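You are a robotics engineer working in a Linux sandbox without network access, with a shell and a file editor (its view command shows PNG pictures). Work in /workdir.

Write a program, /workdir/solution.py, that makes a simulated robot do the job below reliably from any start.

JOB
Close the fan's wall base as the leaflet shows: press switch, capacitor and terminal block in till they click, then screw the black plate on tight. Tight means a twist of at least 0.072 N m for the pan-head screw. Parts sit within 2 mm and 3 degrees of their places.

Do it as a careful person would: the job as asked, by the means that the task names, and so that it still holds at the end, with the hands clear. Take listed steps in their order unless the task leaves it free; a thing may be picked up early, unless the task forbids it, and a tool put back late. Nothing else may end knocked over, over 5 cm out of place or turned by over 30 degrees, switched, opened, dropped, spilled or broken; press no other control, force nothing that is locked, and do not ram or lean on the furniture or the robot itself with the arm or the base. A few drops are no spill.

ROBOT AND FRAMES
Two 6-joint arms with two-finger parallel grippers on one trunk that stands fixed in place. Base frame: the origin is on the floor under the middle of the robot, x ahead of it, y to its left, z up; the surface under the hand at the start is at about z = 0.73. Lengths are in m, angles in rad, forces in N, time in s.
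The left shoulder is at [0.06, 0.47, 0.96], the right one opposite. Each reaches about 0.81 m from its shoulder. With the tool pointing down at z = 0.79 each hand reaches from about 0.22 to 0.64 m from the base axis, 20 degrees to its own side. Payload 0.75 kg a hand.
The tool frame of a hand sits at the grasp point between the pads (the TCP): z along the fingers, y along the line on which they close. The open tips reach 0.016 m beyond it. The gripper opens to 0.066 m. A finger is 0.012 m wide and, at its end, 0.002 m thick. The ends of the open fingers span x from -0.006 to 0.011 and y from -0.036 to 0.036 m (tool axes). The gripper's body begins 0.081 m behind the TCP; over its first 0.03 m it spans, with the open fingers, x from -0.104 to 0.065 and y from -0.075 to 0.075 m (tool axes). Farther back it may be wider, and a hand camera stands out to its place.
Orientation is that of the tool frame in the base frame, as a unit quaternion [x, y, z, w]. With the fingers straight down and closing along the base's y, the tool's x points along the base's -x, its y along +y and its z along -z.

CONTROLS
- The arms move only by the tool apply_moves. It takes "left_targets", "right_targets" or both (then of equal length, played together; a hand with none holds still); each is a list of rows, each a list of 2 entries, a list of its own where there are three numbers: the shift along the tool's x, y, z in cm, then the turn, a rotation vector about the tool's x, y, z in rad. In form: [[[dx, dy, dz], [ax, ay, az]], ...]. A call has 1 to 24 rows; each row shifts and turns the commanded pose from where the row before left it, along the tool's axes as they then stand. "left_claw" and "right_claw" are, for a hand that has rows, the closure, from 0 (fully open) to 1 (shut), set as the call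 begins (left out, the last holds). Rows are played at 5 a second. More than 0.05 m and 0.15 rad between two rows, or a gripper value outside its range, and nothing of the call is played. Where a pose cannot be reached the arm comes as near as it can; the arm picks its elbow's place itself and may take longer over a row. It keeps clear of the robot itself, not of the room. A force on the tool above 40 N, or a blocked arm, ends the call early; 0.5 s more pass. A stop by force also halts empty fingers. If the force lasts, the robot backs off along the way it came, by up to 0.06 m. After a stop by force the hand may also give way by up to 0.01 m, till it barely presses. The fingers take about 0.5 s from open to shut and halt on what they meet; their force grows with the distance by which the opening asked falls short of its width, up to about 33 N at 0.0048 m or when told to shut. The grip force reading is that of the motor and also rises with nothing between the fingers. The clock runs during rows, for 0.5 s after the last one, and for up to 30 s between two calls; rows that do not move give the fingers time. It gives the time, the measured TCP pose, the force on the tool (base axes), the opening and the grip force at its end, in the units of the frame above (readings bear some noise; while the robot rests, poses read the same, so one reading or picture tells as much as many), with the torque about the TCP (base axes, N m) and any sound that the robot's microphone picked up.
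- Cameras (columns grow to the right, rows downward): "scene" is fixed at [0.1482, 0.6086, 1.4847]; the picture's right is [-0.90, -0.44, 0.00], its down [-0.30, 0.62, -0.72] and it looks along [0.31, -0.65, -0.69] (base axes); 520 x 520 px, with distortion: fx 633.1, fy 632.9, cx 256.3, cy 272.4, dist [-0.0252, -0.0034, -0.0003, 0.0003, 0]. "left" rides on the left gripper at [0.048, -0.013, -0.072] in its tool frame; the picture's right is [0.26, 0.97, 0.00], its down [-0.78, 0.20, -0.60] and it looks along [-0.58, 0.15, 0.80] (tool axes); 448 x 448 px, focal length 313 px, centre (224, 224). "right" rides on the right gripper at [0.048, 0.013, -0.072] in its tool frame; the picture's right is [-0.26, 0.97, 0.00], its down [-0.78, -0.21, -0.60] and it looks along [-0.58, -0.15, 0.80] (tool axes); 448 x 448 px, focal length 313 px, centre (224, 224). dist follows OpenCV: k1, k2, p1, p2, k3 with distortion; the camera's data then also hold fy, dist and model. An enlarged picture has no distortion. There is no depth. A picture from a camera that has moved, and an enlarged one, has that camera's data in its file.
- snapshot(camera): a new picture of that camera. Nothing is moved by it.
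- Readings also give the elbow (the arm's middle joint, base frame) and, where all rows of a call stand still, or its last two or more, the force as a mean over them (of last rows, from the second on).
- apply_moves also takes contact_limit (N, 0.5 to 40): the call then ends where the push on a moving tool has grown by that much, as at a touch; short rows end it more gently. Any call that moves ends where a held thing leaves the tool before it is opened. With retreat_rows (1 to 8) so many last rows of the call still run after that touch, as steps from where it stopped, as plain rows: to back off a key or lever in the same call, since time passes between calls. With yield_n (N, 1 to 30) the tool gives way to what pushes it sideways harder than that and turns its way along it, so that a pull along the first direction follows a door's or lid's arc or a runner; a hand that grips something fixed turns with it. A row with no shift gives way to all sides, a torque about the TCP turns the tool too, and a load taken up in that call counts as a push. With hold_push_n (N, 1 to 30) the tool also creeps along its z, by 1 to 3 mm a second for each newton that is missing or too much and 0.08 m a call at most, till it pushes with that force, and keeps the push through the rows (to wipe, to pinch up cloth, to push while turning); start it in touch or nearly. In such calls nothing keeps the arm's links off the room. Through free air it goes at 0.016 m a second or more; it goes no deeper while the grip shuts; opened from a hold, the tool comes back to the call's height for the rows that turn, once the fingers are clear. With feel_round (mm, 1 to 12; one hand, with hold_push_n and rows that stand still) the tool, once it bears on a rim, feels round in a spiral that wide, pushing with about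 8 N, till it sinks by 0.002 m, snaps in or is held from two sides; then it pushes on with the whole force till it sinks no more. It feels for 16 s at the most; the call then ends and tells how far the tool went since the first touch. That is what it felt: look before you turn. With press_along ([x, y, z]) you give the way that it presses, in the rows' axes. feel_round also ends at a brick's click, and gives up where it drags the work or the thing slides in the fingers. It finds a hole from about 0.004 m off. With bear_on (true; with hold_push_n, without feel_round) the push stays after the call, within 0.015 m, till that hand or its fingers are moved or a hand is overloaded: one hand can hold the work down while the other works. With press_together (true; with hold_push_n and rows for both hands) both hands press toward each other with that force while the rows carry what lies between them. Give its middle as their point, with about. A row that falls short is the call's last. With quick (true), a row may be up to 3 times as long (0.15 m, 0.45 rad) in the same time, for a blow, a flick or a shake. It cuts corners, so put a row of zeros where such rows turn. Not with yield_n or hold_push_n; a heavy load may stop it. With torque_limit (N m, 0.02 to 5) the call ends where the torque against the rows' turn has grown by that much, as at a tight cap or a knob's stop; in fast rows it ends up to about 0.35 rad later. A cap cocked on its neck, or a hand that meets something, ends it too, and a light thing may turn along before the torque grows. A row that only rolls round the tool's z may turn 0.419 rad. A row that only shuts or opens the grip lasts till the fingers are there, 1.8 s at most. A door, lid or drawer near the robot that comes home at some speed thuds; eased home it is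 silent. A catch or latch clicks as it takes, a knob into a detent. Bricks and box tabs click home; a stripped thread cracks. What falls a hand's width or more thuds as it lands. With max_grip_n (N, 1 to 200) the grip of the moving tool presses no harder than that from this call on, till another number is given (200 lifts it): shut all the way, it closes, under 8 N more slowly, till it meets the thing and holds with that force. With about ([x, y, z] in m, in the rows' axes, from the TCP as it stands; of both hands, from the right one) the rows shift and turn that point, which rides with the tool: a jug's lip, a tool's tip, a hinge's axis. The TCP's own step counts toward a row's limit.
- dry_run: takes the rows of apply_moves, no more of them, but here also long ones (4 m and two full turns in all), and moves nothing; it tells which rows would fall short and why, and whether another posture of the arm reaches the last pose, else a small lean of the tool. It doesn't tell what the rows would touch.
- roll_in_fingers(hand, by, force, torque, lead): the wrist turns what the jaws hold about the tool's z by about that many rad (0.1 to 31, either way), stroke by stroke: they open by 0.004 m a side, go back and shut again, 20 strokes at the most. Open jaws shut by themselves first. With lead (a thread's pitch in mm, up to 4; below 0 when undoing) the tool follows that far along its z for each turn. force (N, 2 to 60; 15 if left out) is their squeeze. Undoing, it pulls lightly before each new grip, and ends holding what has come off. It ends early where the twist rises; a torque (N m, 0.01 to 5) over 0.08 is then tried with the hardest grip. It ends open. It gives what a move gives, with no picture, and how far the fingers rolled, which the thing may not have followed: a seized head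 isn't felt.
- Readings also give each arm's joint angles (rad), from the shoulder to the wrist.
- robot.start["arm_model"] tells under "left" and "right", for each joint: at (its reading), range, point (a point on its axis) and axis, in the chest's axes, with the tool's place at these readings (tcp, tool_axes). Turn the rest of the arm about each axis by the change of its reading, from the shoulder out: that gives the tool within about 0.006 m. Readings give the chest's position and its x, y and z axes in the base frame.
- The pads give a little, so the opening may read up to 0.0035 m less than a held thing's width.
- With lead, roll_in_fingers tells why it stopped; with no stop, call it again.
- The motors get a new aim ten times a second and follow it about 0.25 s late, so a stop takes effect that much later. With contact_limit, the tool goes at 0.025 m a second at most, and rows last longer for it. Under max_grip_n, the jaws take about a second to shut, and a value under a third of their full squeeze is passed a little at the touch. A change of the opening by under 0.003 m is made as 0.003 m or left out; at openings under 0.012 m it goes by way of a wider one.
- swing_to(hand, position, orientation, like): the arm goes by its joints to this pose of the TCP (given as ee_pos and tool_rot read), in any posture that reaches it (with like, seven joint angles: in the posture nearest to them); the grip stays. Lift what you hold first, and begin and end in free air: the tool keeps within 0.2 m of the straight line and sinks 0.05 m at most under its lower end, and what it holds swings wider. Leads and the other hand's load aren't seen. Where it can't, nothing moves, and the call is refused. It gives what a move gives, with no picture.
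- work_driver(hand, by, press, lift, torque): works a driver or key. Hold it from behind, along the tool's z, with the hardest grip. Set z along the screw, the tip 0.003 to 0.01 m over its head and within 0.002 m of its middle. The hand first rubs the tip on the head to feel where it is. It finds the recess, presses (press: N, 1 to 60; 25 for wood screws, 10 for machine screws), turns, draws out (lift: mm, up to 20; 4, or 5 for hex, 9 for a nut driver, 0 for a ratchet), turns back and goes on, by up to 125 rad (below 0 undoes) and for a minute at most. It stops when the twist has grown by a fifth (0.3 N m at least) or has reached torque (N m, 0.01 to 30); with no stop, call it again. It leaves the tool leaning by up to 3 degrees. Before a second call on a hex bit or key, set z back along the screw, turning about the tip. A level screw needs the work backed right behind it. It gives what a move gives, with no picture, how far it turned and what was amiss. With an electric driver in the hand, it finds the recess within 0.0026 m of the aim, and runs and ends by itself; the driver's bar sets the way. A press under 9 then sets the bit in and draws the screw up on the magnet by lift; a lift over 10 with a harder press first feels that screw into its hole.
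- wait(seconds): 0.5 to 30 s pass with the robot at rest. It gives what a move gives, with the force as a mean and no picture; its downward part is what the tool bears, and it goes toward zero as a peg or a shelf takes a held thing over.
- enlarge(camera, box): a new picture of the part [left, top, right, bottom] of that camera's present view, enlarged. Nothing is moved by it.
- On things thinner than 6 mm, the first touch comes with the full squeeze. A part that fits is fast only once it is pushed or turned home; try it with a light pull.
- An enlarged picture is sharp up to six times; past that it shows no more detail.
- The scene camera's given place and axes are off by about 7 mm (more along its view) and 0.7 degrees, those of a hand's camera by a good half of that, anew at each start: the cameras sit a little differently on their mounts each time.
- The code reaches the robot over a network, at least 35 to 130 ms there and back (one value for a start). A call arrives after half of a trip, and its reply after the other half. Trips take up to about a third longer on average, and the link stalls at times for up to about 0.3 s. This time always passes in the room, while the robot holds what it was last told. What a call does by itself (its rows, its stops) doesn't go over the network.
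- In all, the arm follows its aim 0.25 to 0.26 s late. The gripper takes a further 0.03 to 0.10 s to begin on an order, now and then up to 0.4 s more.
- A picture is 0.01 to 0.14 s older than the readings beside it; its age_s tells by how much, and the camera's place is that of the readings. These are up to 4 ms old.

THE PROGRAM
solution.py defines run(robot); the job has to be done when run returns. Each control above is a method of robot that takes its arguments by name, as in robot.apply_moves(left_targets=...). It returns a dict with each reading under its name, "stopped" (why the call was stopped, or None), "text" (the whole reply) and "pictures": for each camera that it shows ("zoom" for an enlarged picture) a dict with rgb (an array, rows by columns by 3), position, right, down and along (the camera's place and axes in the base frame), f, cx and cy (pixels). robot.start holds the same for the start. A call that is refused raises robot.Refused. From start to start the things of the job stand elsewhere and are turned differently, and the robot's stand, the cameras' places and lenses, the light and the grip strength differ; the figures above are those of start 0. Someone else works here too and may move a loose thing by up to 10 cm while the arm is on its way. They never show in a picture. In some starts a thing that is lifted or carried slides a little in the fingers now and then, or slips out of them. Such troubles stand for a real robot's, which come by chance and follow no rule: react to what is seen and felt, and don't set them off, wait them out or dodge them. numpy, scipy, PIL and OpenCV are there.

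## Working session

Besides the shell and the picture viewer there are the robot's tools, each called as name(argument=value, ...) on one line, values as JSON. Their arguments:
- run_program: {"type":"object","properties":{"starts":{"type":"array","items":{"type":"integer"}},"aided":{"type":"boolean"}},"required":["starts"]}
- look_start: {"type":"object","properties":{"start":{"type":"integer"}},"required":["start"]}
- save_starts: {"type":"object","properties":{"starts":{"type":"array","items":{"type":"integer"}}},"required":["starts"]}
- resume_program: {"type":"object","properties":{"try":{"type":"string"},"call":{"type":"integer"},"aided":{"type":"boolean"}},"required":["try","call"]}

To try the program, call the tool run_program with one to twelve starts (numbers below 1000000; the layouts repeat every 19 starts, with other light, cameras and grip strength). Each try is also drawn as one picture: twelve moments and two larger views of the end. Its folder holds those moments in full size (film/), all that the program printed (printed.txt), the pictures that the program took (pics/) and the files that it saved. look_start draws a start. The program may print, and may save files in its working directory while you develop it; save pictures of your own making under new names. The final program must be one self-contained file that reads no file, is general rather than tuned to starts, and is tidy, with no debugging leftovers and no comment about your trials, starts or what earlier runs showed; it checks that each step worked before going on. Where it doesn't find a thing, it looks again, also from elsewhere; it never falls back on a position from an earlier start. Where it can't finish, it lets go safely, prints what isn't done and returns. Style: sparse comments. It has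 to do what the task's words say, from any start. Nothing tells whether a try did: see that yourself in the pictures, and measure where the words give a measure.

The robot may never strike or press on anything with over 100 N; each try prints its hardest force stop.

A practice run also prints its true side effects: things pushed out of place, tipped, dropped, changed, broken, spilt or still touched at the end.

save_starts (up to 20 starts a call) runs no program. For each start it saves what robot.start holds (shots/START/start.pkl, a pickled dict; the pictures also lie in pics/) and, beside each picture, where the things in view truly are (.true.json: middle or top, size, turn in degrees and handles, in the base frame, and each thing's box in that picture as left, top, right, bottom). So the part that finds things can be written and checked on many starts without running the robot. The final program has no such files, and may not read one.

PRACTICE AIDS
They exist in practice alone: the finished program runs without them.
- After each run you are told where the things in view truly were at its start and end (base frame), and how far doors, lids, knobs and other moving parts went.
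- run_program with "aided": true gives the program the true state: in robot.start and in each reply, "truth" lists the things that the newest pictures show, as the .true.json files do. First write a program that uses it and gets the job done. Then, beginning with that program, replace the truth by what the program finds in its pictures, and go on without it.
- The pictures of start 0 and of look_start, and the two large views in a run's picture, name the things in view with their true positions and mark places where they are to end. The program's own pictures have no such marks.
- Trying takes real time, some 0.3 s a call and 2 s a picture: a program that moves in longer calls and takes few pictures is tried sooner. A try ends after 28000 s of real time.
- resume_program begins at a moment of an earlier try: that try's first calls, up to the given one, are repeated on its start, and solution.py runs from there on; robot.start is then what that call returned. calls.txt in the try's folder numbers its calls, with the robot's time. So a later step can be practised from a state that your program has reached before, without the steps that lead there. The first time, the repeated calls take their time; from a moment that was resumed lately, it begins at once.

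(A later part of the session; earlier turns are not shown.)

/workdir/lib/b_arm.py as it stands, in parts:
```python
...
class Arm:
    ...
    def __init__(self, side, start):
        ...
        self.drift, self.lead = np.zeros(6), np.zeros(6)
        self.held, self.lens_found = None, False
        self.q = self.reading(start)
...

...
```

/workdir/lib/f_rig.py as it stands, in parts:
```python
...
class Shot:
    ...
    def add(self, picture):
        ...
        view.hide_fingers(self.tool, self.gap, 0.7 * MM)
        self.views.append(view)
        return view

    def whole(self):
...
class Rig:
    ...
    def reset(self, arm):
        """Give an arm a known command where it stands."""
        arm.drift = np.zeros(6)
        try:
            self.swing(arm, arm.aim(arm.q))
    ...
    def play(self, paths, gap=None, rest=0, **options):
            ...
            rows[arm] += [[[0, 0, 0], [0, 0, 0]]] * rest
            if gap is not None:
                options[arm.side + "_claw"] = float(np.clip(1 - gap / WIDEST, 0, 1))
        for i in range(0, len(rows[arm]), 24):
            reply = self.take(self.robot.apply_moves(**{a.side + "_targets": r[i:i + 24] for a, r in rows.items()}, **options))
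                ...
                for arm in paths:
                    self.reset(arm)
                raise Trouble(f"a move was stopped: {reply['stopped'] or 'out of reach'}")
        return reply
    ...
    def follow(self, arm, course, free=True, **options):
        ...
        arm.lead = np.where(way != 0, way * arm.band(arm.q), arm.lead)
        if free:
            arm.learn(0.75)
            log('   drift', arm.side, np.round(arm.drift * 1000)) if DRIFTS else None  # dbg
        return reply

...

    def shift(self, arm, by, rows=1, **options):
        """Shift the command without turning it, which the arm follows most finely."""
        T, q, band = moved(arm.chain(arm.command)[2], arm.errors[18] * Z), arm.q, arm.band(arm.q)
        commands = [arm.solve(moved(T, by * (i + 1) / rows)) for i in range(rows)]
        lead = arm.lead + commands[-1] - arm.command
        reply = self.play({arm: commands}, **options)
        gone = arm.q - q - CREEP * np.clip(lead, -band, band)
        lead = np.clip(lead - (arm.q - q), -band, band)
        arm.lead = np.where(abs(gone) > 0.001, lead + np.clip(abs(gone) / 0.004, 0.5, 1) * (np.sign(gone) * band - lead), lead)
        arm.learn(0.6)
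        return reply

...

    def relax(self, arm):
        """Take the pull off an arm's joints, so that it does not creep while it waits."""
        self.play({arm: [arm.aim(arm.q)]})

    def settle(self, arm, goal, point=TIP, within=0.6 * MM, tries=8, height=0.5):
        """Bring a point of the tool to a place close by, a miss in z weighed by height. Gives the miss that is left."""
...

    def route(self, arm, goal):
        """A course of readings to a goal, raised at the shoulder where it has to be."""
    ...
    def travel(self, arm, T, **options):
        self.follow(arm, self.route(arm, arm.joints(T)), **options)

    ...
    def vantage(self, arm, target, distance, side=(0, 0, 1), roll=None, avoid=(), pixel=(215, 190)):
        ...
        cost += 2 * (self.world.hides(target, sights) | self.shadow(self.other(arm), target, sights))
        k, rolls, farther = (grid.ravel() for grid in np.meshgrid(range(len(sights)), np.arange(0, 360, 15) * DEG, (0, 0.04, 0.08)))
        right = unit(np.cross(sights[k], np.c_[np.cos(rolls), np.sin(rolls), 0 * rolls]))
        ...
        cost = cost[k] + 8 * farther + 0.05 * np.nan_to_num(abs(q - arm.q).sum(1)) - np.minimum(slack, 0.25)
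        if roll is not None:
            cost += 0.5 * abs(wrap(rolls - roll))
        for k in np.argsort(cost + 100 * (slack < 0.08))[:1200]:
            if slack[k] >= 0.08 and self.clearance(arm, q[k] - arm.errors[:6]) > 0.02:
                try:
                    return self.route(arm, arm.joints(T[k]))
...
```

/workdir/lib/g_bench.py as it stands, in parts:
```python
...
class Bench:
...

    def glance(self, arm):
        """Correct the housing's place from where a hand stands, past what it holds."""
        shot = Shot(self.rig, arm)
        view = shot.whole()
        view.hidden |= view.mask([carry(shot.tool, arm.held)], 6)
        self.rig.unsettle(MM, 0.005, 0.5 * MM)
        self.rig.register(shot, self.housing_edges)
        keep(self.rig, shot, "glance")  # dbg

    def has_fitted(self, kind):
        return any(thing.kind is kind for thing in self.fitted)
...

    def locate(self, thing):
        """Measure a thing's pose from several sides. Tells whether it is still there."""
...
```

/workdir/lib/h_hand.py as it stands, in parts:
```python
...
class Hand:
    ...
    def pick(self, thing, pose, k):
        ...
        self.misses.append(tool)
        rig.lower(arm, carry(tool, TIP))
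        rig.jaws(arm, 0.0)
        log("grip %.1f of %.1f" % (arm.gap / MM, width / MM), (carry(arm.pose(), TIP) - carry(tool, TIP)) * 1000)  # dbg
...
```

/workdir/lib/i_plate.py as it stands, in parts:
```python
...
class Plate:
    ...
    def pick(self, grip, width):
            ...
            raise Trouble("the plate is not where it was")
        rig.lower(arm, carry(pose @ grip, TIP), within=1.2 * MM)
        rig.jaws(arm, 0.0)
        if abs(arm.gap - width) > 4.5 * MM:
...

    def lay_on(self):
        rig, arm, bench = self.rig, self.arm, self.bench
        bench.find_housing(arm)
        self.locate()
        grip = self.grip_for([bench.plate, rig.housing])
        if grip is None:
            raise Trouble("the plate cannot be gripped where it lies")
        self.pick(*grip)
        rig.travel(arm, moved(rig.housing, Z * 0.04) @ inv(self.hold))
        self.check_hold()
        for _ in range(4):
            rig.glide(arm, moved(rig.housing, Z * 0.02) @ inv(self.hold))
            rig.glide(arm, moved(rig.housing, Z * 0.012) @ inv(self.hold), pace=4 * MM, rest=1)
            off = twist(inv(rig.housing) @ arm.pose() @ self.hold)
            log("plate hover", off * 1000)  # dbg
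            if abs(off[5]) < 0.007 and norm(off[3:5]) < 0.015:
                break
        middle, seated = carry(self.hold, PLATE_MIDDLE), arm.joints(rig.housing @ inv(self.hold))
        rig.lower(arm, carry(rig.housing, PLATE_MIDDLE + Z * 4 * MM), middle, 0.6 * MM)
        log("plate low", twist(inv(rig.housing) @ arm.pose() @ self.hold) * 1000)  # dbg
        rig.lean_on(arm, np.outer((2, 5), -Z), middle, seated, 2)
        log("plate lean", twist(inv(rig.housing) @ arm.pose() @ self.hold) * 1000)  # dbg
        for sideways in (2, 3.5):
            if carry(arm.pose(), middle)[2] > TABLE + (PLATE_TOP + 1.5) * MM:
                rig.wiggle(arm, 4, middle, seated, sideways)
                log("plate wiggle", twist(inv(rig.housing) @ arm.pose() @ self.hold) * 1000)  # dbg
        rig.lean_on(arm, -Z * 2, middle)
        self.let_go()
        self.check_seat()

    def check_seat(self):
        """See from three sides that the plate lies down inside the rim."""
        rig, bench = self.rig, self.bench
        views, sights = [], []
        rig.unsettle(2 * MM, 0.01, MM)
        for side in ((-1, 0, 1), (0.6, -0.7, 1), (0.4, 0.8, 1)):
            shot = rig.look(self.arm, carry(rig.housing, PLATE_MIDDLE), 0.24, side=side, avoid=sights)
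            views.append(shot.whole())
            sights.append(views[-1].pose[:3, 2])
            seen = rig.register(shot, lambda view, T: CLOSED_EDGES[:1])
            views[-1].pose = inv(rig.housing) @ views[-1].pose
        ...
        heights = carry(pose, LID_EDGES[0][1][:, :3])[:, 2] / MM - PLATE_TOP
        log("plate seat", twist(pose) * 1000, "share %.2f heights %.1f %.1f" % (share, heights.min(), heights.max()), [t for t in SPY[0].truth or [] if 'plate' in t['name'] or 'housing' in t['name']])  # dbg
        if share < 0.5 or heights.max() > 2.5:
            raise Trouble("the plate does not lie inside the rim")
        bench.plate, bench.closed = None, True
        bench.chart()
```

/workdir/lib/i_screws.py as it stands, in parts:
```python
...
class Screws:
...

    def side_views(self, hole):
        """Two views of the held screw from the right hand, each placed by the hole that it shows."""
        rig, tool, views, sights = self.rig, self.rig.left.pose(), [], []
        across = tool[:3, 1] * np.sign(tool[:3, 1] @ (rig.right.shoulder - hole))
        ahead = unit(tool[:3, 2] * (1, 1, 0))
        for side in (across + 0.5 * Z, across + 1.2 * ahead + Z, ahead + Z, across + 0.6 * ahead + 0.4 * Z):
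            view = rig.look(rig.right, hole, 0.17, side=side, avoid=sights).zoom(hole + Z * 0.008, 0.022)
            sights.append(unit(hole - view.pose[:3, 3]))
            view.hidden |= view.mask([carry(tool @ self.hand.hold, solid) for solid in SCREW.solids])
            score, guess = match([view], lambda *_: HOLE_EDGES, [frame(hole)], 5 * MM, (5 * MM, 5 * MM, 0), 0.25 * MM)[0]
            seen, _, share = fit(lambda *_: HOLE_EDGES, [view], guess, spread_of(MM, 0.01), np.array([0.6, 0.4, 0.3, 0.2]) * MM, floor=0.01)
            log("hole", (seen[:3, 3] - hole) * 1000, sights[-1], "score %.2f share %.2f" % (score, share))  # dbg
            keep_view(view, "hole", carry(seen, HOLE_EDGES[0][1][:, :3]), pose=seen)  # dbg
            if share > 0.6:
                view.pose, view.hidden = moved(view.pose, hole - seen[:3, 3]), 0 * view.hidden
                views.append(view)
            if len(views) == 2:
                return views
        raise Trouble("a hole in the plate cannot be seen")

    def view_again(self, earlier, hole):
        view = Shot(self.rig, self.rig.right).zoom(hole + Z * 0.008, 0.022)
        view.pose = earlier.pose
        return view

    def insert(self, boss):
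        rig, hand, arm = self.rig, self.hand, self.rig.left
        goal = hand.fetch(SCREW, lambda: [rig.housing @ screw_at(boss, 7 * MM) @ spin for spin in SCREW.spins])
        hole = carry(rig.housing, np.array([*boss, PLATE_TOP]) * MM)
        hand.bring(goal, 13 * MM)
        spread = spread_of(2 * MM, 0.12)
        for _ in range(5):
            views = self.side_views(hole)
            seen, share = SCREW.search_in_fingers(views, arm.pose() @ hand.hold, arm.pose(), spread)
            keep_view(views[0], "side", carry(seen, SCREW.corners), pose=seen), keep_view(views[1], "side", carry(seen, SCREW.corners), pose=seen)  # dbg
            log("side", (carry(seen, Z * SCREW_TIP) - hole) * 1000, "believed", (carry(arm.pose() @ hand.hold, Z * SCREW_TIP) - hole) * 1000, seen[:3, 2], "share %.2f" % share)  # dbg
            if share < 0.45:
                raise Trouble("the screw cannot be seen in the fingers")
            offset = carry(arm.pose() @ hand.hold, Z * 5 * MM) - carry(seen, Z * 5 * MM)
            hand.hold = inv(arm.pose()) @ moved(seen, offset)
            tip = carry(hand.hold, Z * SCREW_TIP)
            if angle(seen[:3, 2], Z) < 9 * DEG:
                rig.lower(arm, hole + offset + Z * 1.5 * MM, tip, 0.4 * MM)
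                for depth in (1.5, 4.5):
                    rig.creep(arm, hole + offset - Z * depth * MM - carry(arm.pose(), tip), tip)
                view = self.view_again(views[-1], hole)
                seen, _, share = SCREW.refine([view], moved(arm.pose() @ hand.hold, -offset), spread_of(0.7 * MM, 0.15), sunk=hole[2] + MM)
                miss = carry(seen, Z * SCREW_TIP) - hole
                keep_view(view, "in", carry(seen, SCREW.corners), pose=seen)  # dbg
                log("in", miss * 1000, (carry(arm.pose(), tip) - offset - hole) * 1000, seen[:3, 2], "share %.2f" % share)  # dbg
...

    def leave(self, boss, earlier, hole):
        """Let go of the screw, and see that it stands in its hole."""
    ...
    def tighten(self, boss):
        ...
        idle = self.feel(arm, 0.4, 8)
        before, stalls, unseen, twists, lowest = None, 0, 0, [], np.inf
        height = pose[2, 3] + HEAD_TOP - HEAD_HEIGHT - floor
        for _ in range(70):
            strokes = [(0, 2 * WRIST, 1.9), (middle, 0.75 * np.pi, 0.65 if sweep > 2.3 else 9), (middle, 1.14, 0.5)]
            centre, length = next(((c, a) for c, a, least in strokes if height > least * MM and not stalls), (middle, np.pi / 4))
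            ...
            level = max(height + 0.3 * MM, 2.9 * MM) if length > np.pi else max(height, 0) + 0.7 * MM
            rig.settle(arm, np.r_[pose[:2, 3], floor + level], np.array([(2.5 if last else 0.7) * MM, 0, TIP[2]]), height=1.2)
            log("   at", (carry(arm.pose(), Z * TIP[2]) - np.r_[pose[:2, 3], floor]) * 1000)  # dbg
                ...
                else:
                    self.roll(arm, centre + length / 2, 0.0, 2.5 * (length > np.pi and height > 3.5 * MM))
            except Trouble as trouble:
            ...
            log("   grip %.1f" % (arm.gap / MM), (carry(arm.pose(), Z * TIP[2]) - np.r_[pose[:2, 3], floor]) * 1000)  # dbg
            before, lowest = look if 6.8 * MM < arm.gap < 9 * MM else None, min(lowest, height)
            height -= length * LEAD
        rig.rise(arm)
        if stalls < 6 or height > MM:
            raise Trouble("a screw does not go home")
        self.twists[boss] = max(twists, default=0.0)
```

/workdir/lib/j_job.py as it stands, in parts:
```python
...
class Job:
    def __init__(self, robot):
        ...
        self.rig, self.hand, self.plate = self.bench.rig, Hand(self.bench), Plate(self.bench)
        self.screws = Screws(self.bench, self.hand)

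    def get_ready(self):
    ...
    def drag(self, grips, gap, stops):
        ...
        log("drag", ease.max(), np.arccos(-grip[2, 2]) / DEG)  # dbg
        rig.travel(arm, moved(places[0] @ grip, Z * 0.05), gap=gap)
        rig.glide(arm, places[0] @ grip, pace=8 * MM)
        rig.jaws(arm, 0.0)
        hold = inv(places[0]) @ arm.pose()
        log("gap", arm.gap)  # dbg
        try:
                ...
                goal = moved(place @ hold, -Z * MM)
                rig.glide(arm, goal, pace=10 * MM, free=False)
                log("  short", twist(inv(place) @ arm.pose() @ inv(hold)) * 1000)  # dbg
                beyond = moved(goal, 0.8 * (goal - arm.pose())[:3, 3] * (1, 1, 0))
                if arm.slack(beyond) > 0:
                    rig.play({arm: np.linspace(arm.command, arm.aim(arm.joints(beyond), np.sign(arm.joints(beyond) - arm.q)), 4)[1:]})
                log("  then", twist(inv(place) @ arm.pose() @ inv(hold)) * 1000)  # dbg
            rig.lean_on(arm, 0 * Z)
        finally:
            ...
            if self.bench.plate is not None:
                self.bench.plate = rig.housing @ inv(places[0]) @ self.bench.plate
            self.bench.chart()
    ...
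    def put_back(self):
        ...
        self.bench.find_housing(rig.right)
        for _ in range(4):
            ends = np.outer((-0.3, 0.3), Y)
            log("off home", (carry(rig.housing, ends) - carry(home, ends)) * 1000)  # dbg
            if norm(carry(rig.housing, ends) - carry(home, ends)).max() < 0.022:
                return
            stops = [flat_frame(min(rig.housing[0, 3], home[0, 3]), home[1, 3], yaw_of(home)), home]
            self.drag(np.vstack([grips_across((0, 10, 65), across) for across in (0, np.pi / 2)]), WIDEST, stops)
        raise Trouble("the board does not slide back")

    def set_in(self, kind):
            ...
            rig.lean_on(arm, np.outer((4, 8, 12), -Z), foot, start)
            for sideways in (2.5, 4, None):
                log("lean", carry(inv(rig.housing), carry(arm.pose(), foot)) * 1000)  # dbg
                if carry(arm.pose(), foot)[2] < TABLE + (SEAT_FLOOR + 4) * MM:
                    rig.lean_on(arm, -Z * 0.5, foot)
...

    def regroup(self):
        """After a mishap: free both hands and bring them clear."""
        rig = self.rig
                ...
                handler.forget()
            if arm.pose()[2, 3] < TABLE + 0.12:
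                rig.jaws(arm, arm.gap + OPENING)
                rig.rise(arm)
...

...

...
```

View /workdir/tmp/out.png

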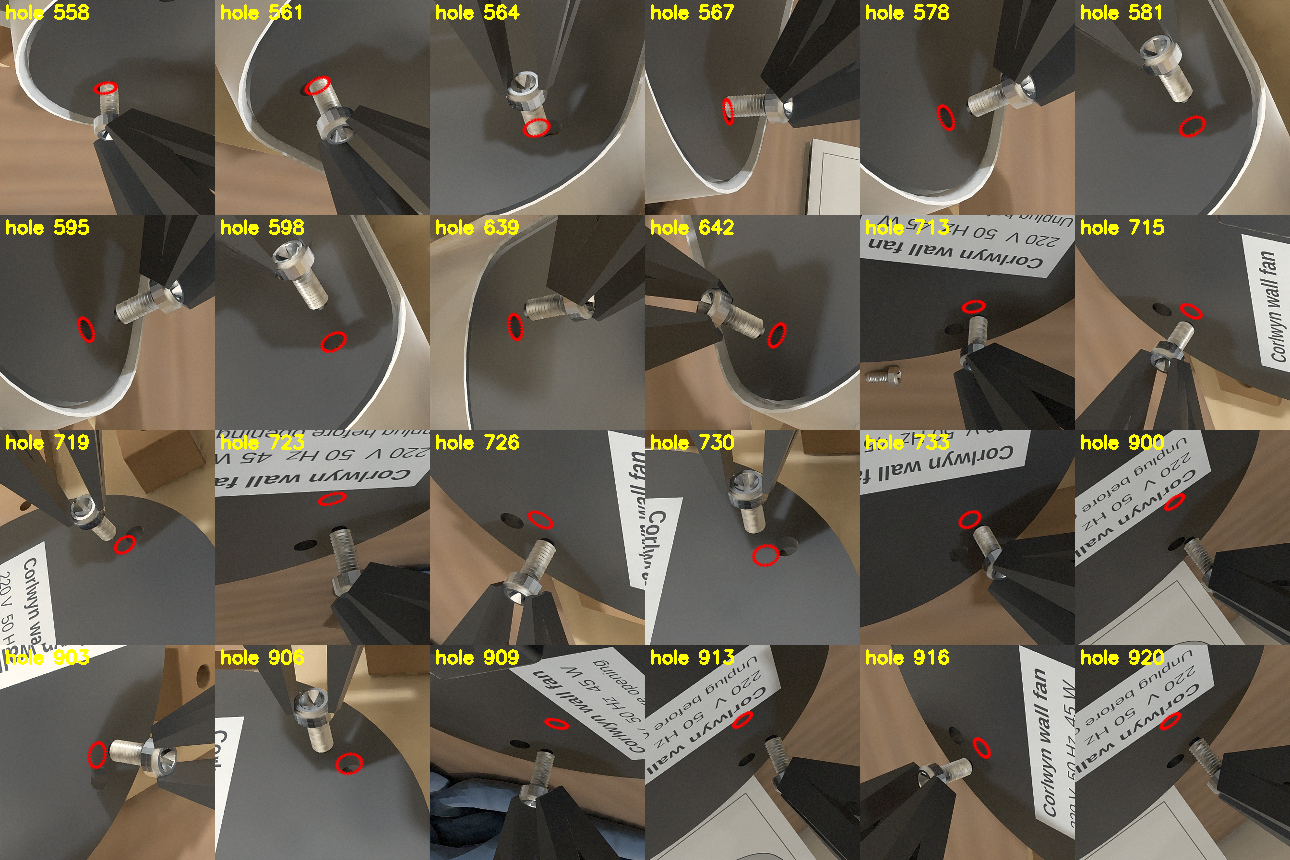

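```bash
cd /workdir && df -h . | tail -1 && cat > tmp/e52.py <<'EOF'
from ed import *
F='lib/f_rig.py'
sub(F, "            arm.learn(0.75)\n            log('   drift', arm.side, np.round(arm.drift * 1000)) if DRIFTS else None  # dbg\n", "            arm.learn(0.55)\n",
 "def shift(self, arm, by, rows=1, **options):", "def shift(self, arm, by, rows=1, free=True, **options):",
 "        arm.learn(0.6)\n", "        arm.learn(0.6 * free)\n",
 "        commands = [arm.solve(moved(T, by * (i + 1) / rows)) for i in range(rows)]\n",
 "        commands = [arm.solve(moved(T, by * (i + 1) / rows)) for i in range(rows)]\n        if np.isnan(commands).any():\n            raise Trouble(f\"a place is beyond the {arm.side} arm's reach\")\n",
 "        if free:\n            arm.learn(0.55)\n", "        arm.learn(0.55 * free)\n",
 '''    def relax(self, arm):
        """Take the pull off an arm's joints, so that it does not creep while it waits."""
        self.play({arm: [arm.aim(arm.q)]})

''', '',
 "        self.follow(arm, self.route(arm, arm.joints(T)), **options)", "        self.reset(arm)\n        self.follow(arm, self.route(arm, arm.joints(T)), **options)",
 "(0, 0.04, 0.08)))", "(0, 0.04, 0.08, 0.14)))",
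 "        if roll is not None:\n", """        others = carry(self.other(arm).pose(), BULK)
        cost += 3 * (norm(carry(T, np.outer((0, -0.1), Z))[:, :, None] - others).min((1, 2)) < 0.13)
        if roll is not None:
""",
 "            if slack[k] >= 0.08 and self.clearance(arm, q[k] - arm.errors[:6]) > 0.02:\n", "            if slack[k] >= 0.08 and self.clearance(arm, q[k] - arm.errors[:6]) > 0.02:\n",
 "        if gap is not None:\n                options[", "        if gap is not None:\n                arm.squeezing = gap == 0\n                options[")
redef(F, 'def route(', '''    def leg(self, arm, start, goal):
        """A free course of readings, raised at the shoulder where it has to be; None if there is none."""
        n = 5 + int(abs(goal - start).max() / 0.1)
        share = np.arange(1, n + 1) / n
        ends = self.clearance(arm, start), self.clearance(arm, goal)
        needed = np.minimum(0.025, np.minimum(ends[0] + 0.04 * share, ends[1] + 0.04 * (1 - share)) - 2 * MM)
        direct = start + share[:, None] * (goal - start)
        for rise in (0, 0.08, 0.16, 0.3, 0.5):
            lift = rise * np.eye(6)[1]
            if all(self.clearance(arm, q - lift) >= need for q, need in zip(direct, needed)):
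                return list(direct) if rise == 0 else [start - lift, *(direct - lift), goal - lift / 2, goal]
        return None

    def route(self, arm, goal):
        """A course of readings to a goal, if need be by way of the parking place."""
        course, via = self.leg(arm, arm.q, goal), arm.joints(parking(arm))
        if course is None:
            first, second = self.leg(arm, arm.q, via), self.leg(arm, via, goal)
            course = first and second and first + second
        if course is None:
            raise Trouble(f"the {arm.side} arm finds no free way")
        return course
''')
sub('lib/b_arm.py', "self.held, self.lens_found = None, False", "self.held, self.squeezing, self.lens_found = None, False, False")
sub('lib/z_dev.py', "VERBOSE = [True]; DRIFTS = []", "VERBOSE = [True]", "arm.drift = np.zeros(6)\n", "arm.drift = np.zeros(6); arm.squeezing = False\n")

G='lib/g_bench.py'
redef(G, 'def glance(', '''    def glance(self, arm):
        """Correct the housing's place from where a hand stands, past what it holds. Tells if it was seen."""
        shot = Shot(self.rig, arm)
        view = shot.whole()
        if arm.held is not None:
            view.hidden |= view.mask([carry(shot.tool, arm.held)], 6)
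        self.rig.unsettle(MM, 0.005, 0.5 * MM)
        keep(self.rig, shot, "glance")  # dbg
        return self.rig.register(shot, self.housing_edges)
''')

J='lib/j_job.py'
sub(J, """        rig.travel(arm, moved(places[0] @ grip, Z * 0.05), gap=gap)
        rig.glide(arm, places[0] @ grip, pace=8 * MM)
        rig.jaws(arm, 0.0)
        hold = inv(places[0]) @ arm.pose()
""", """        rig.travel(arm, moved(rig.housing @ grip, Z * 0.05), gap=gap, rest=1)
        if not self.bench.glance(arm):
            raise Trouble("the housing is not where it was")
        before = rig.housing
        rig.glide(arm, moved(before @ grip, Z * 0.035))
        rig.glide(arm, before @ grip, pace=8 * MM)
        rig.jaws(arm, 0.0)
        hold = inv(before) @ arm.pose()
""",
"""                rig.glide(arm, goal, pace=10 * MM, free=False)
""", """                rig.glide(arm, goal, pace=7 * MM, free=False)
""",
"""                beyond = moved(goal, 0.8 * (goal - arm.pose())[:3, 3] * (1, 1, 0))
                if arm.slack(beyond) > 0:
                    rig.play({arm: np.linspace(arm.command, arm.aim(arm.joints(beyond), np.sign(arm.joints(beyond) - arm.q)), 4)[1:]})
                log("  then", twist(inv(place) @ arm.pose() @ inv(hold)) * 1000)  # dbg
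""", """                for _ in range(4):
                    miss = (goal - arm.pose())[:3, 3] * (1, 1, 0)
                    step = unit(miss) * min(norm(miss), 0.009)
                    if norm(miss) < 6 * MM or arm.slack(moved(arm.chain(arm.command)[2], step)) < 0.02:
                        break
                    reply = rig.shift(arm, step, 3, free=False)
                    log("  then", twist(inv(place) @ arm.pose() @ inv(hold)) * 1000, reply["right_contact_force"])  # dbg
""",
"rig.housing @ inv(places[0]) @ self.bench.plate", "rig.housing @ inv(before) @ self.bench.plate",
"""            for sideways in (2.5, 4, None):
""", """            for sideways, highest in ((2.5, 4), (4, 4.5), (None, 6.8)):
""", "TABLE + (SEAT_FLOOR + 4) * MM:", "TABLE + (SEAT_FLOOR + highest) * MM:",
"""            if arm.pose()[2, 3] < TABLE + 0.12:
                rig.jaws(arm, arm.gap + OPENING)
                rig.rise(arm)
""", """            if arm.squeezing:
                rig.jaws(arm, arm.gap + OPENING)
            if arm.pose()[2, 3] < TABLE + 0.12:
                rig.rise(arm)
""",
"""        for i, boss in enumerate(BOSSES[::-1]):
            yield f"putting in screw {i + 1}", lambda: self.screws.insert(boss), rig.left
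        for i, boss in enumerate(BOSSES[::-1]):
            yield f"tightening screw {i + 1}", lambda: self.screws.tighten(boss), rig.left if boss[1] > 0 else rig.right
""", """        for i, boss in enumerate(BOSSES):
            yield f"fastening screw {i + 1}", lambda: self.fasten(boss), rig.left
""",
"""        yield "laying the plate on", lambda: (rig.park(rig.left), self.plate.lay_on(), rig.park(rig.right)), None
""", """        yield "laying the plate on", self.plate.lay_on, None
""",
"for again in range(5):", "for again in range(8):",
"except (Trouble, self.robot.Refused) as trouble:", "except (Trouble, self.robot.Refused, ArithmeticError, LookupError, ValueError, cv2.error) as trouble:",
"""                log("TROUBLE", name, ":", trouble, "call", SPY[0].n)  # dbg
""", """                log("TROUBLE", name, ":", trouble, "call", SPY[0].n, "" if isinstance(trouble, Trouble) else __import__("traceback").format_exc())  # dbg
""",
"""    def regroup(self):
""", '''    def fasten(self, boss):
        """Put a screw in and tighten it, going on from where an earlier attempt got to."""
        again = boss in self.begun
        self.begun.add(boss)
        if not (again and self.screws.is_in(boss)):
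            if again and boss == BOSSES[0] and not self.plate.lies_in():
                self.plate.lay_on()
            self.screws.insert(boss)
        self.screws.tighten(boss)

    def regroup(self):
''',
"        self.screws = Screws(self.bench, self.hand)\n", "        self.screws, self.begun = Screws(self.bench, self.hand), set()\n")

P='lib/i_plate.py'
redef(P, 'def lay_on(', '''    def lay_on(self):
        rig, arm, bench = self.rig, self.arm, self.bench
        rig.park(rig.left)
        if norm((inv(rig.housing) @ bench.plate)[:2, 3]) > 0.1:
            bench.find_housing(arm)
        self.locate()
        grip = self.grip_for([bench.plate, rig.housing])
        if grip is None:
            raise Trouble("the plate cannot be gripped where it lies")
        self.pick(*grip)
        rig.travel(arm, moved(rig.housing, Z * 0.04) @ inv(self.hold))
        if not any(self.sink(aside * MM) for aside in (0 * X, 0 * X, Y, X, -X)):
            raise Trouble("the plate does not go in between the rim")
        self.let_go()
        if not self.lies_in():
            raise Trouble("the plate does not lie inside the rim")

    def sink(self, aside):
        """Lower the held plate into the housing. Tells if it went in; if not, it is lifted again."""
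        rig, arm = self.rig, self.arm
        self.check_hold()
        goal = rig.housing @ frame(aside)
        for _ in range(5):
            rig.glide(arm, moved(goal, Z * 0.02) @ inv(self.hold))
            rig.glide(arm, moved(goal, Z * 0.012) @ inv(self.hold), pace=4 * MM, rest=1)
            off = twist(inv(goal) @ arm.pose() @ self.hold)
            log("plate hover", off * 1000)  # dbg
            if abs(off[5]) < 0.005 and norm(off[3:5]) < 0.015:
                break
        middle, seated = carry(self.hold, PLATE_MIDDLE), arm.joints(goal @ inv(self.hold))
        rig.settle(arm, carry(goal, PLATE_MIDDLE + Z * 9 * MM), middle, 0.6 * MM)
        rig.settle(arm, carry(goal, PLATE_MIDDLE + Z * 5.5 * MM), middle, 0.6 * MM, 3, 0.3)
        log("plate low", twist(inv(rig.housing) @ arm.pose() @ self.hold) * 1000)  # dbg
        rig.lean_on(arm, np.outer((2, 5), -Z), middle, seated, 2)
        for sideways, highest in ((2, 1.5), (3.5, 1.8), (None, 3)):
            log("plate lean", twist(inv(rig.housing) @ arm.pose() @ self.hold) * 1000)  # dbg
            if carry(arm.pose(), middle)[2] < TABLE + (PLATE_TOP + highest) * MM:
                rig.lean_on(arm, -Z * 2, middle)
                return True
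            if sideways:
                rig.wiggle(arm, 4, middle, seated, sideways)
        rig.rise(arm, 0.035, 5 * MM)
        return False
''')
sub(P, '''    def check_seat(self):
        """See from three sides that the plate lies down inside the rim."""''', '''    def lies_in(self):
        """See from three sides whether the plate lies down inside the rim."""''',
 "            seen = rig.register(shot, lambda view, T: CLOSED_EDGES[:1])", "            rig.register(shot, lambda view, T: CLOSED_EDGES[:1])",
 '''        if share < 0.5 or heights.max() > 2.5:
            raise Trouble("the plate does not lie inside the rim")
        bench.plate, bench.closed = None, True
        bench.chart()''', '''        bench.closed = share > 0.5 and heights.max() < 2.5
        bench.plate = None if bench.closed else rig.housing @ pose
        bench.chart()
        rig.park(self.arm)
        return bench.closed''',
 ", [t for t in SPY[0].truth or [] if 'plate' in t['name'] or 'housing' in t['name']])  # dbg", ")  # dbg",
 "        if norm((inv(rig.housing) @ bench.plate)[:2, 3]) > 0.1:", "        if bench.plate is None or norm((inv(rig.housing) @ bench.plate)[:2, 3]) > 0.1:",
 "        rig.lower(arm, carry(pose @ grip, TIP), within=1.2 * MM)\n", "        if rig.lower(arm, carry(pose @ grip, TIP), within=1.2 * MM) > 4 * MM:\n            raise Trouble(\"the fingers do not get round the plate's hanger\")\n")

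H='lib/h_hand.py'
sub(H, "        rig.lower(arm, carry(tool, TIP))\n", "        if rig.lower(arm, carry(tool, TIP)) > (1.7 if kind is SCREW else 3) * MM:\n            raise Trouble(f\"the fingers do not get round the {kind.name}\")\n")

S='lib/i_screws.py'
redef(S, 'def side_views(', '''    def side_views(self, hole):
        """Views of the held screw from both hands, each placed by the hole that it shows, and the tool's pose in them."""
        rig, views, sights, tool = self.rig, [], [], self.rig.left.pose()
        across = tool[:3, 1] * np.sign(tool[:3, 1] @ (rig.right.shoulder - hole))
        ahead = unit(tool[:3, 2] * (1, 1, 0))
        for side in (None, across + 0.7 * Z, across + 1.2 * ahead + Z, ahead + Z, across - 0.6 * ahead + Z):
            shot = Shot(rig, rig.left) if side is None else rig.look(rig.right, hole, 0.17, side=side, avoid=sights)
            view, now = shot.zoom(hole + Z * 0.009, 0.022), rig.left.pose()
            sights.append(unit(hole - view.pose[:3, 3]))
            view.hide_fingers(now, rig.left.gap, 0.7 * MM if side is None else 0)
            fingers, view.hidden = view.hidden, view.hidden | view.mask([carry(now @ self.hand.hold, solid) for solid in SCREW.solids])
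            score, guess = match([view], lambda *_: HOLE_EDGES, [frame(hole)], 5 * MM, (5 * MM, 5 * MM, 0), 0.25 * MM)[0]
            seen, _, share = fit(lambda *_: HOLE_EDGES, [view], guess, spread_of(MM, 0.01), np.array([0.6, 0.4, 0.3, 0.2]) * MM, floor=0.01)
            share *= view.shows(view.project(carry(seen, HOLE_EDGES[0][1][:, :3]))).mean() ** 0.5
            log("hole", shot.arm.side, (seen[:3, 3] - hole) * 1000, sights[-1], "score %.2f share %.2f" % (score, share))  # dbg
            keep_view(view, "hole", carry(seen, HOLE_EDGES[0][1][:, :3]), pose=seen)  # dbg
            if share > 0.72:
                view.pose, view.hidden = tool @ inv(now) @ moved(view.pose, hole - seen[:3, 3]), fingers * (side is None)
                view.sight, self.aside = sights[-1], view.pose[:3, 3] - shot.tool[:3, 3]
                views.append(view)
            if any(angle(a.sight, b.sight) > 35 * DEG for a in views for b in views):
                return views, tool, moved(shot.tool @ shot.arm.lens(), hole - seen[:3, 3])
        raise Trouble("a hole in the plate cannot be seen")
''')
sub(S, "                view.sight, self.aside = sights[-1], view.pose[:3, 3] - shot.tool[:3, 3]\n                views.append(view)\n",
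 "                views.append(view)\n                good.append(sights[-1])\n",
 "any(angle(a.sight, b.sight) > 35 * DEG for a in views for b in views)", "any(angle(a, b) > 35 * DEG for a in good for b in good)",
 "rig, views, sights, tool = self.rig, [], [], self.rig.left.pose()", "rig, tool = self.rig, self.rig.left.pose()\n        views, sights, good = [], [], []",
 '"""Views of the held screw from both hands, each placed by the hole that it shows, and the tool\'s pose in them."""',
 '"""Views of the held screw, each placed by the hole that it shows; the tool\'s pose in them; the right camera\'s pose."""')
redef(S, 'def view_again(', '')
redef(S, 'def insert(', '''    def insert(self, boss):
        rig, hand, arm = self.rig, self.hand, self.rig.left
        goal = hand.fetch(SCREW, lambda: [rig.housing @ screw_at(boss, 6 * MM) @ spin for spin in SCREW.spins])
        hole = carry(rig.housing, np.array([*boss, PLATE_TOP]) * MM)
        hand.bring(goal, 19 * MM)
        offset = np.zeros(3)
        for _ in range(6):
            rig.settle(arm, hole + offset + Z * 11 * MM, carry(hand.hold, Z * SCREW_TIP), 1.5 * MM, 2)
            views, tool, camera = self.side_views(hole)
            seen, share = SCREW.search_in_fingers(views, moved(tool @ hand.hold, -offset), tool, spread_of(2 * MM, 0.12))
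            [keep_view(view, "side", carry(seen, SCREW.corners), pose=seen) for view in views]  # dbg
            log("side", (carry(seen, Z * SCREW_TIP) - hole) * 1000, "believed", (carry(tool @ hand.hold, Z * SCREW_TIP) - offset - hole) * 1000, seen[:3, 2], "share %.2f" % share)  # dbg
            if share < 0.4:
                raise Trouble("the screw cannot be seen in the fingers")
            offset = carry(tool @ hand.hold, Z * 5 * MM) - carry(seen, Z * 5 * MM)
            hand.hold = inv(tool) @ moved(seen, offset)
            if angle(seen[:3, 2], Z) > 8 * DEG:
                upright = frame(goal[:3, 3], rot(np.cross(seen[:3, 2], Z)) @ seen[:3, :3])
                rig.glide(arm, moved(upright, offset + Z * 19 * MM) @ inv(hand.hold), pace=5 * MM, rest=1)
            elif self.dip(hole, offset, camera):
                hand.let_go()
                return
        raise Trouble("the screw does not go into its hole")
''')
redef(S, 'def leave(', '''    def dip(self, hole, offset, camera):
        """Lower the held screw's tip into a hole that the arm meets at an offset. Tells if it went in; if not, it is lifted again."""
        rig, arm = self.rig, self.rig.left
        tip = carry(self.hand.hold, Z * SCREW_TIP)
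        rig.lower(arm, hole + offset + Z * 1.5 * MM, tip, 0.4 * MM)
        for depth in (1.2, 3.5, 6.5, 6.5):
            step = hole + offset - Z * depth * MM - carry(arm.pose(), tip)
            log("   dip", depth, step * 1000)  # dbg
            if depth > 4 and step[2] < -6 * MM or norm(step[:2]) > 2.5 * MM:
                break
            if step[2] < -MM:
                rig.creep(arm, step, tip, free=False)
        view = Shot(rig, rig.right).zoom(hole + Z * 0.008, 0.022)
        view.pose, felt = camera, moved(arm.pose() @ self.hand.hold, -offset)
        seen, _, share = SCREW.refine([view], felt, spread_of(0.7 * MM, 0.15), sunk=hole[2] + MM)
        miss = carry(felt, Z * SCREW_TIP) - hole
        keep_view(view, "in", carry(seen, SCREW.corners), pose=seen)  # dbg
        log("in", (carry(seen, Z * SCREW_TIP) - hole) * 1000, miss * 1000, seen[:3, 2], "share %.2f" % share)  # dbg
        if miss[2] < -4 * MM and share > 0.3 and norm((carry(seen, Z * SCREW_TIP) - hole)[:2]) < 2.5 * MM and seen[2, 2] > 0.97:
            return True
        rig.shift(arm, Z * 0.012, 4, free=False)
        return False

    def is_in(self, boss):
        """Look from several sides whether a screw stands in a hole; if none does, look for it nearby."""
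        rig, pose = self.rig, self.rig.housing @ screw_at(boss, STANDING / 2)
        for side in (Z, (-0.4, 0.3, 1), (0.2, 0.4, 1)):
            rig.look(rig.left, pose[:3, 3], 0.14, side=side)
            if self.find_head(rig.left, pose, 4 * MM):
                return True
        self.bench.recover(pose[:3, 3])
        return False
''')
sub(S, "(2.5 if last else 0.7) * MM", "(2 if last else 0.7) * MM",
 "        for _ in range(70):\n", "        for count in range(70):\n",
 "2.5 * (length > np.pi and height > 3.5 * MM))", "min(2.5 + count / 3, 6) * (length > np.pi and height > 3.5 * MM))",
 "before, stalls, unseen, twists, lowest = None, 0, 0, [], np.inf", "before, stalls, unseen, twists = None, 0, 0, []",
 "before, lowest = look if 6.8 * MM < arm.gap < 9 * MM else None, min(lowest, height)", "before = look if 6.8 * MM < arm.gap < 9 * MM else None",
 "if stalls < 6 or height > MM:", "if stalls < 6 or height > 2 * MM:",
 "        self.twists[boss] = max(twists, default=0.0)", """        self.twists[boss] = max(twists, default=0.0)
        self.bench.fitted.append(Thing(SCREW, screw_at(boss, 0)))
        self.bench.chart()
        rig.park(arm) if arm is rig.right else None""",
 """            rig.settle(arm, np.r_[pose[:2, 3], floor + level], np.array([(2 if last else 0.7) * MM, 0, TIP[2]]), height=1.2)
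""", """            if rig.settle(arm, np.r_[pose[:2, 3], floor + level], np.array([(2 if last else 0.7) * MM, 0, TIP[2]]), height=1.2) > 2 * MM:
                log("   not there")  # dbg
                rig.reset(arm)
                before = None
                continue
""")
sub(S, "        rig.park(arm) if arm is rig.right else None", "        if arm is rig.right:\n            rig.park(arm)")
sub(G, "    def locate(self, thing):", '''    def recover(self, place):
        """Look for a lost thing about the place where it was lost."""
        count, looks = len(self.loose), itertools.count()
        self.lost = place
        self.survey(lambda: len(self.loose) > count or next(looks) >= 3)
        self.loose = self.loose[count:] + self.loose[:count]

    def locate(self, thing):''')
EOF
cp -r lib lib_bak_045 && PYTHONPATH=. python tmp/e52.py && cat > tmp/x52.py <<'EOF'
def mosaic(robot, n=4):
    w = 448 // n
    return np.vstack([np.hstack([robot.enlarge(camera='left', box=[i * w, j * w, i * w + w, j * w + w])['pictures']['zoom']['rgb'] for i in range(n)]) for j in range(n)])
def main(robot, job, rig):
    bench = job.bench; things = {}
    for i, (name, step, looker) in enumerate(job.steps()):
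        if i > 1: break
        ok = job.attempt(name, step, looker); log('=== DONE' if ok else '=== FAILED', i, name, robot.n, robot.time)
        if not ok: return
    job.step_no = 2; save(job, 's02')
    spots = [carry(rig.board, (0, y, 0.015)) for y in (0.19, 0.33)]
    spots += [np.array([x, bench.home[1, 3] + y, 0.745]) for x in (bench.home[0, 3] + 0.09, 0.28) for y in (0.2, 0.34)]
    offs = []
    for spot in spots:
        shot = rig.look(rig.left, spot, 0.25); shot.whole(); T = robot.truth
        rig.register(shot, board_edges, BOARD); bench.chart()
        keep(rig, shot, 'survey', home=bench.home); KEPT[-1]['truth'] = T
        KEPT[-1]['mosaic'] = cv2.imencode('.jpg', mosaic(robot)[..., ::-1], [cv2.IMWRITE_JPEG_QUALITY, 96])[1]
        for t in T:
            if any(k in t['name'] for k in ('switch', 'capac', 'terminal', 'head screw')): things[(t['name'], tuple(t['centre']))] = t
            if 'housing' in t['name']: offs.append(np.r_[carry(rig.housing, (0, -0.0105, 0))[:2] - t['centre'][:2], 0])
    off = np.mean(offs, 0) if offs else np.zeros(3); done = []
    log('things', len(things), off * 1000)
    for t in things.values():
        P = np.array(t['centre']) + off; sights = []
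        if any(norm(P - p) < 4 * MM for p in done): continue
        done.append(P)
        kind = [k for k in (*PARTS, SCREW) if k.name.split()[0] in t['name']][0]
        for side in (Z, (-0.7, 0.4, 1), (-0.4, -0.7, 1), (0.6, 0.3, 0.8))[:3 + (kind is not SCREW)]:
            shot = rig.look(rig.left, P, 0.16, side=side, avoid=sights)
            v = shot.zoom(P, 1.3 * kind.size + 0.01); sights.append(unit(P - v.pose[:3, 3])); keep(rig, shot, 'close', thing=t, kind=kind.name, place=P, home=bench.home)
EOF
python mk.py tmp/dv.py tmp/x52.py && python chk.py solution.py | tail -3; echo built
```

```text
/dev/vda        252G  4.3G   77G   6% /
built
```

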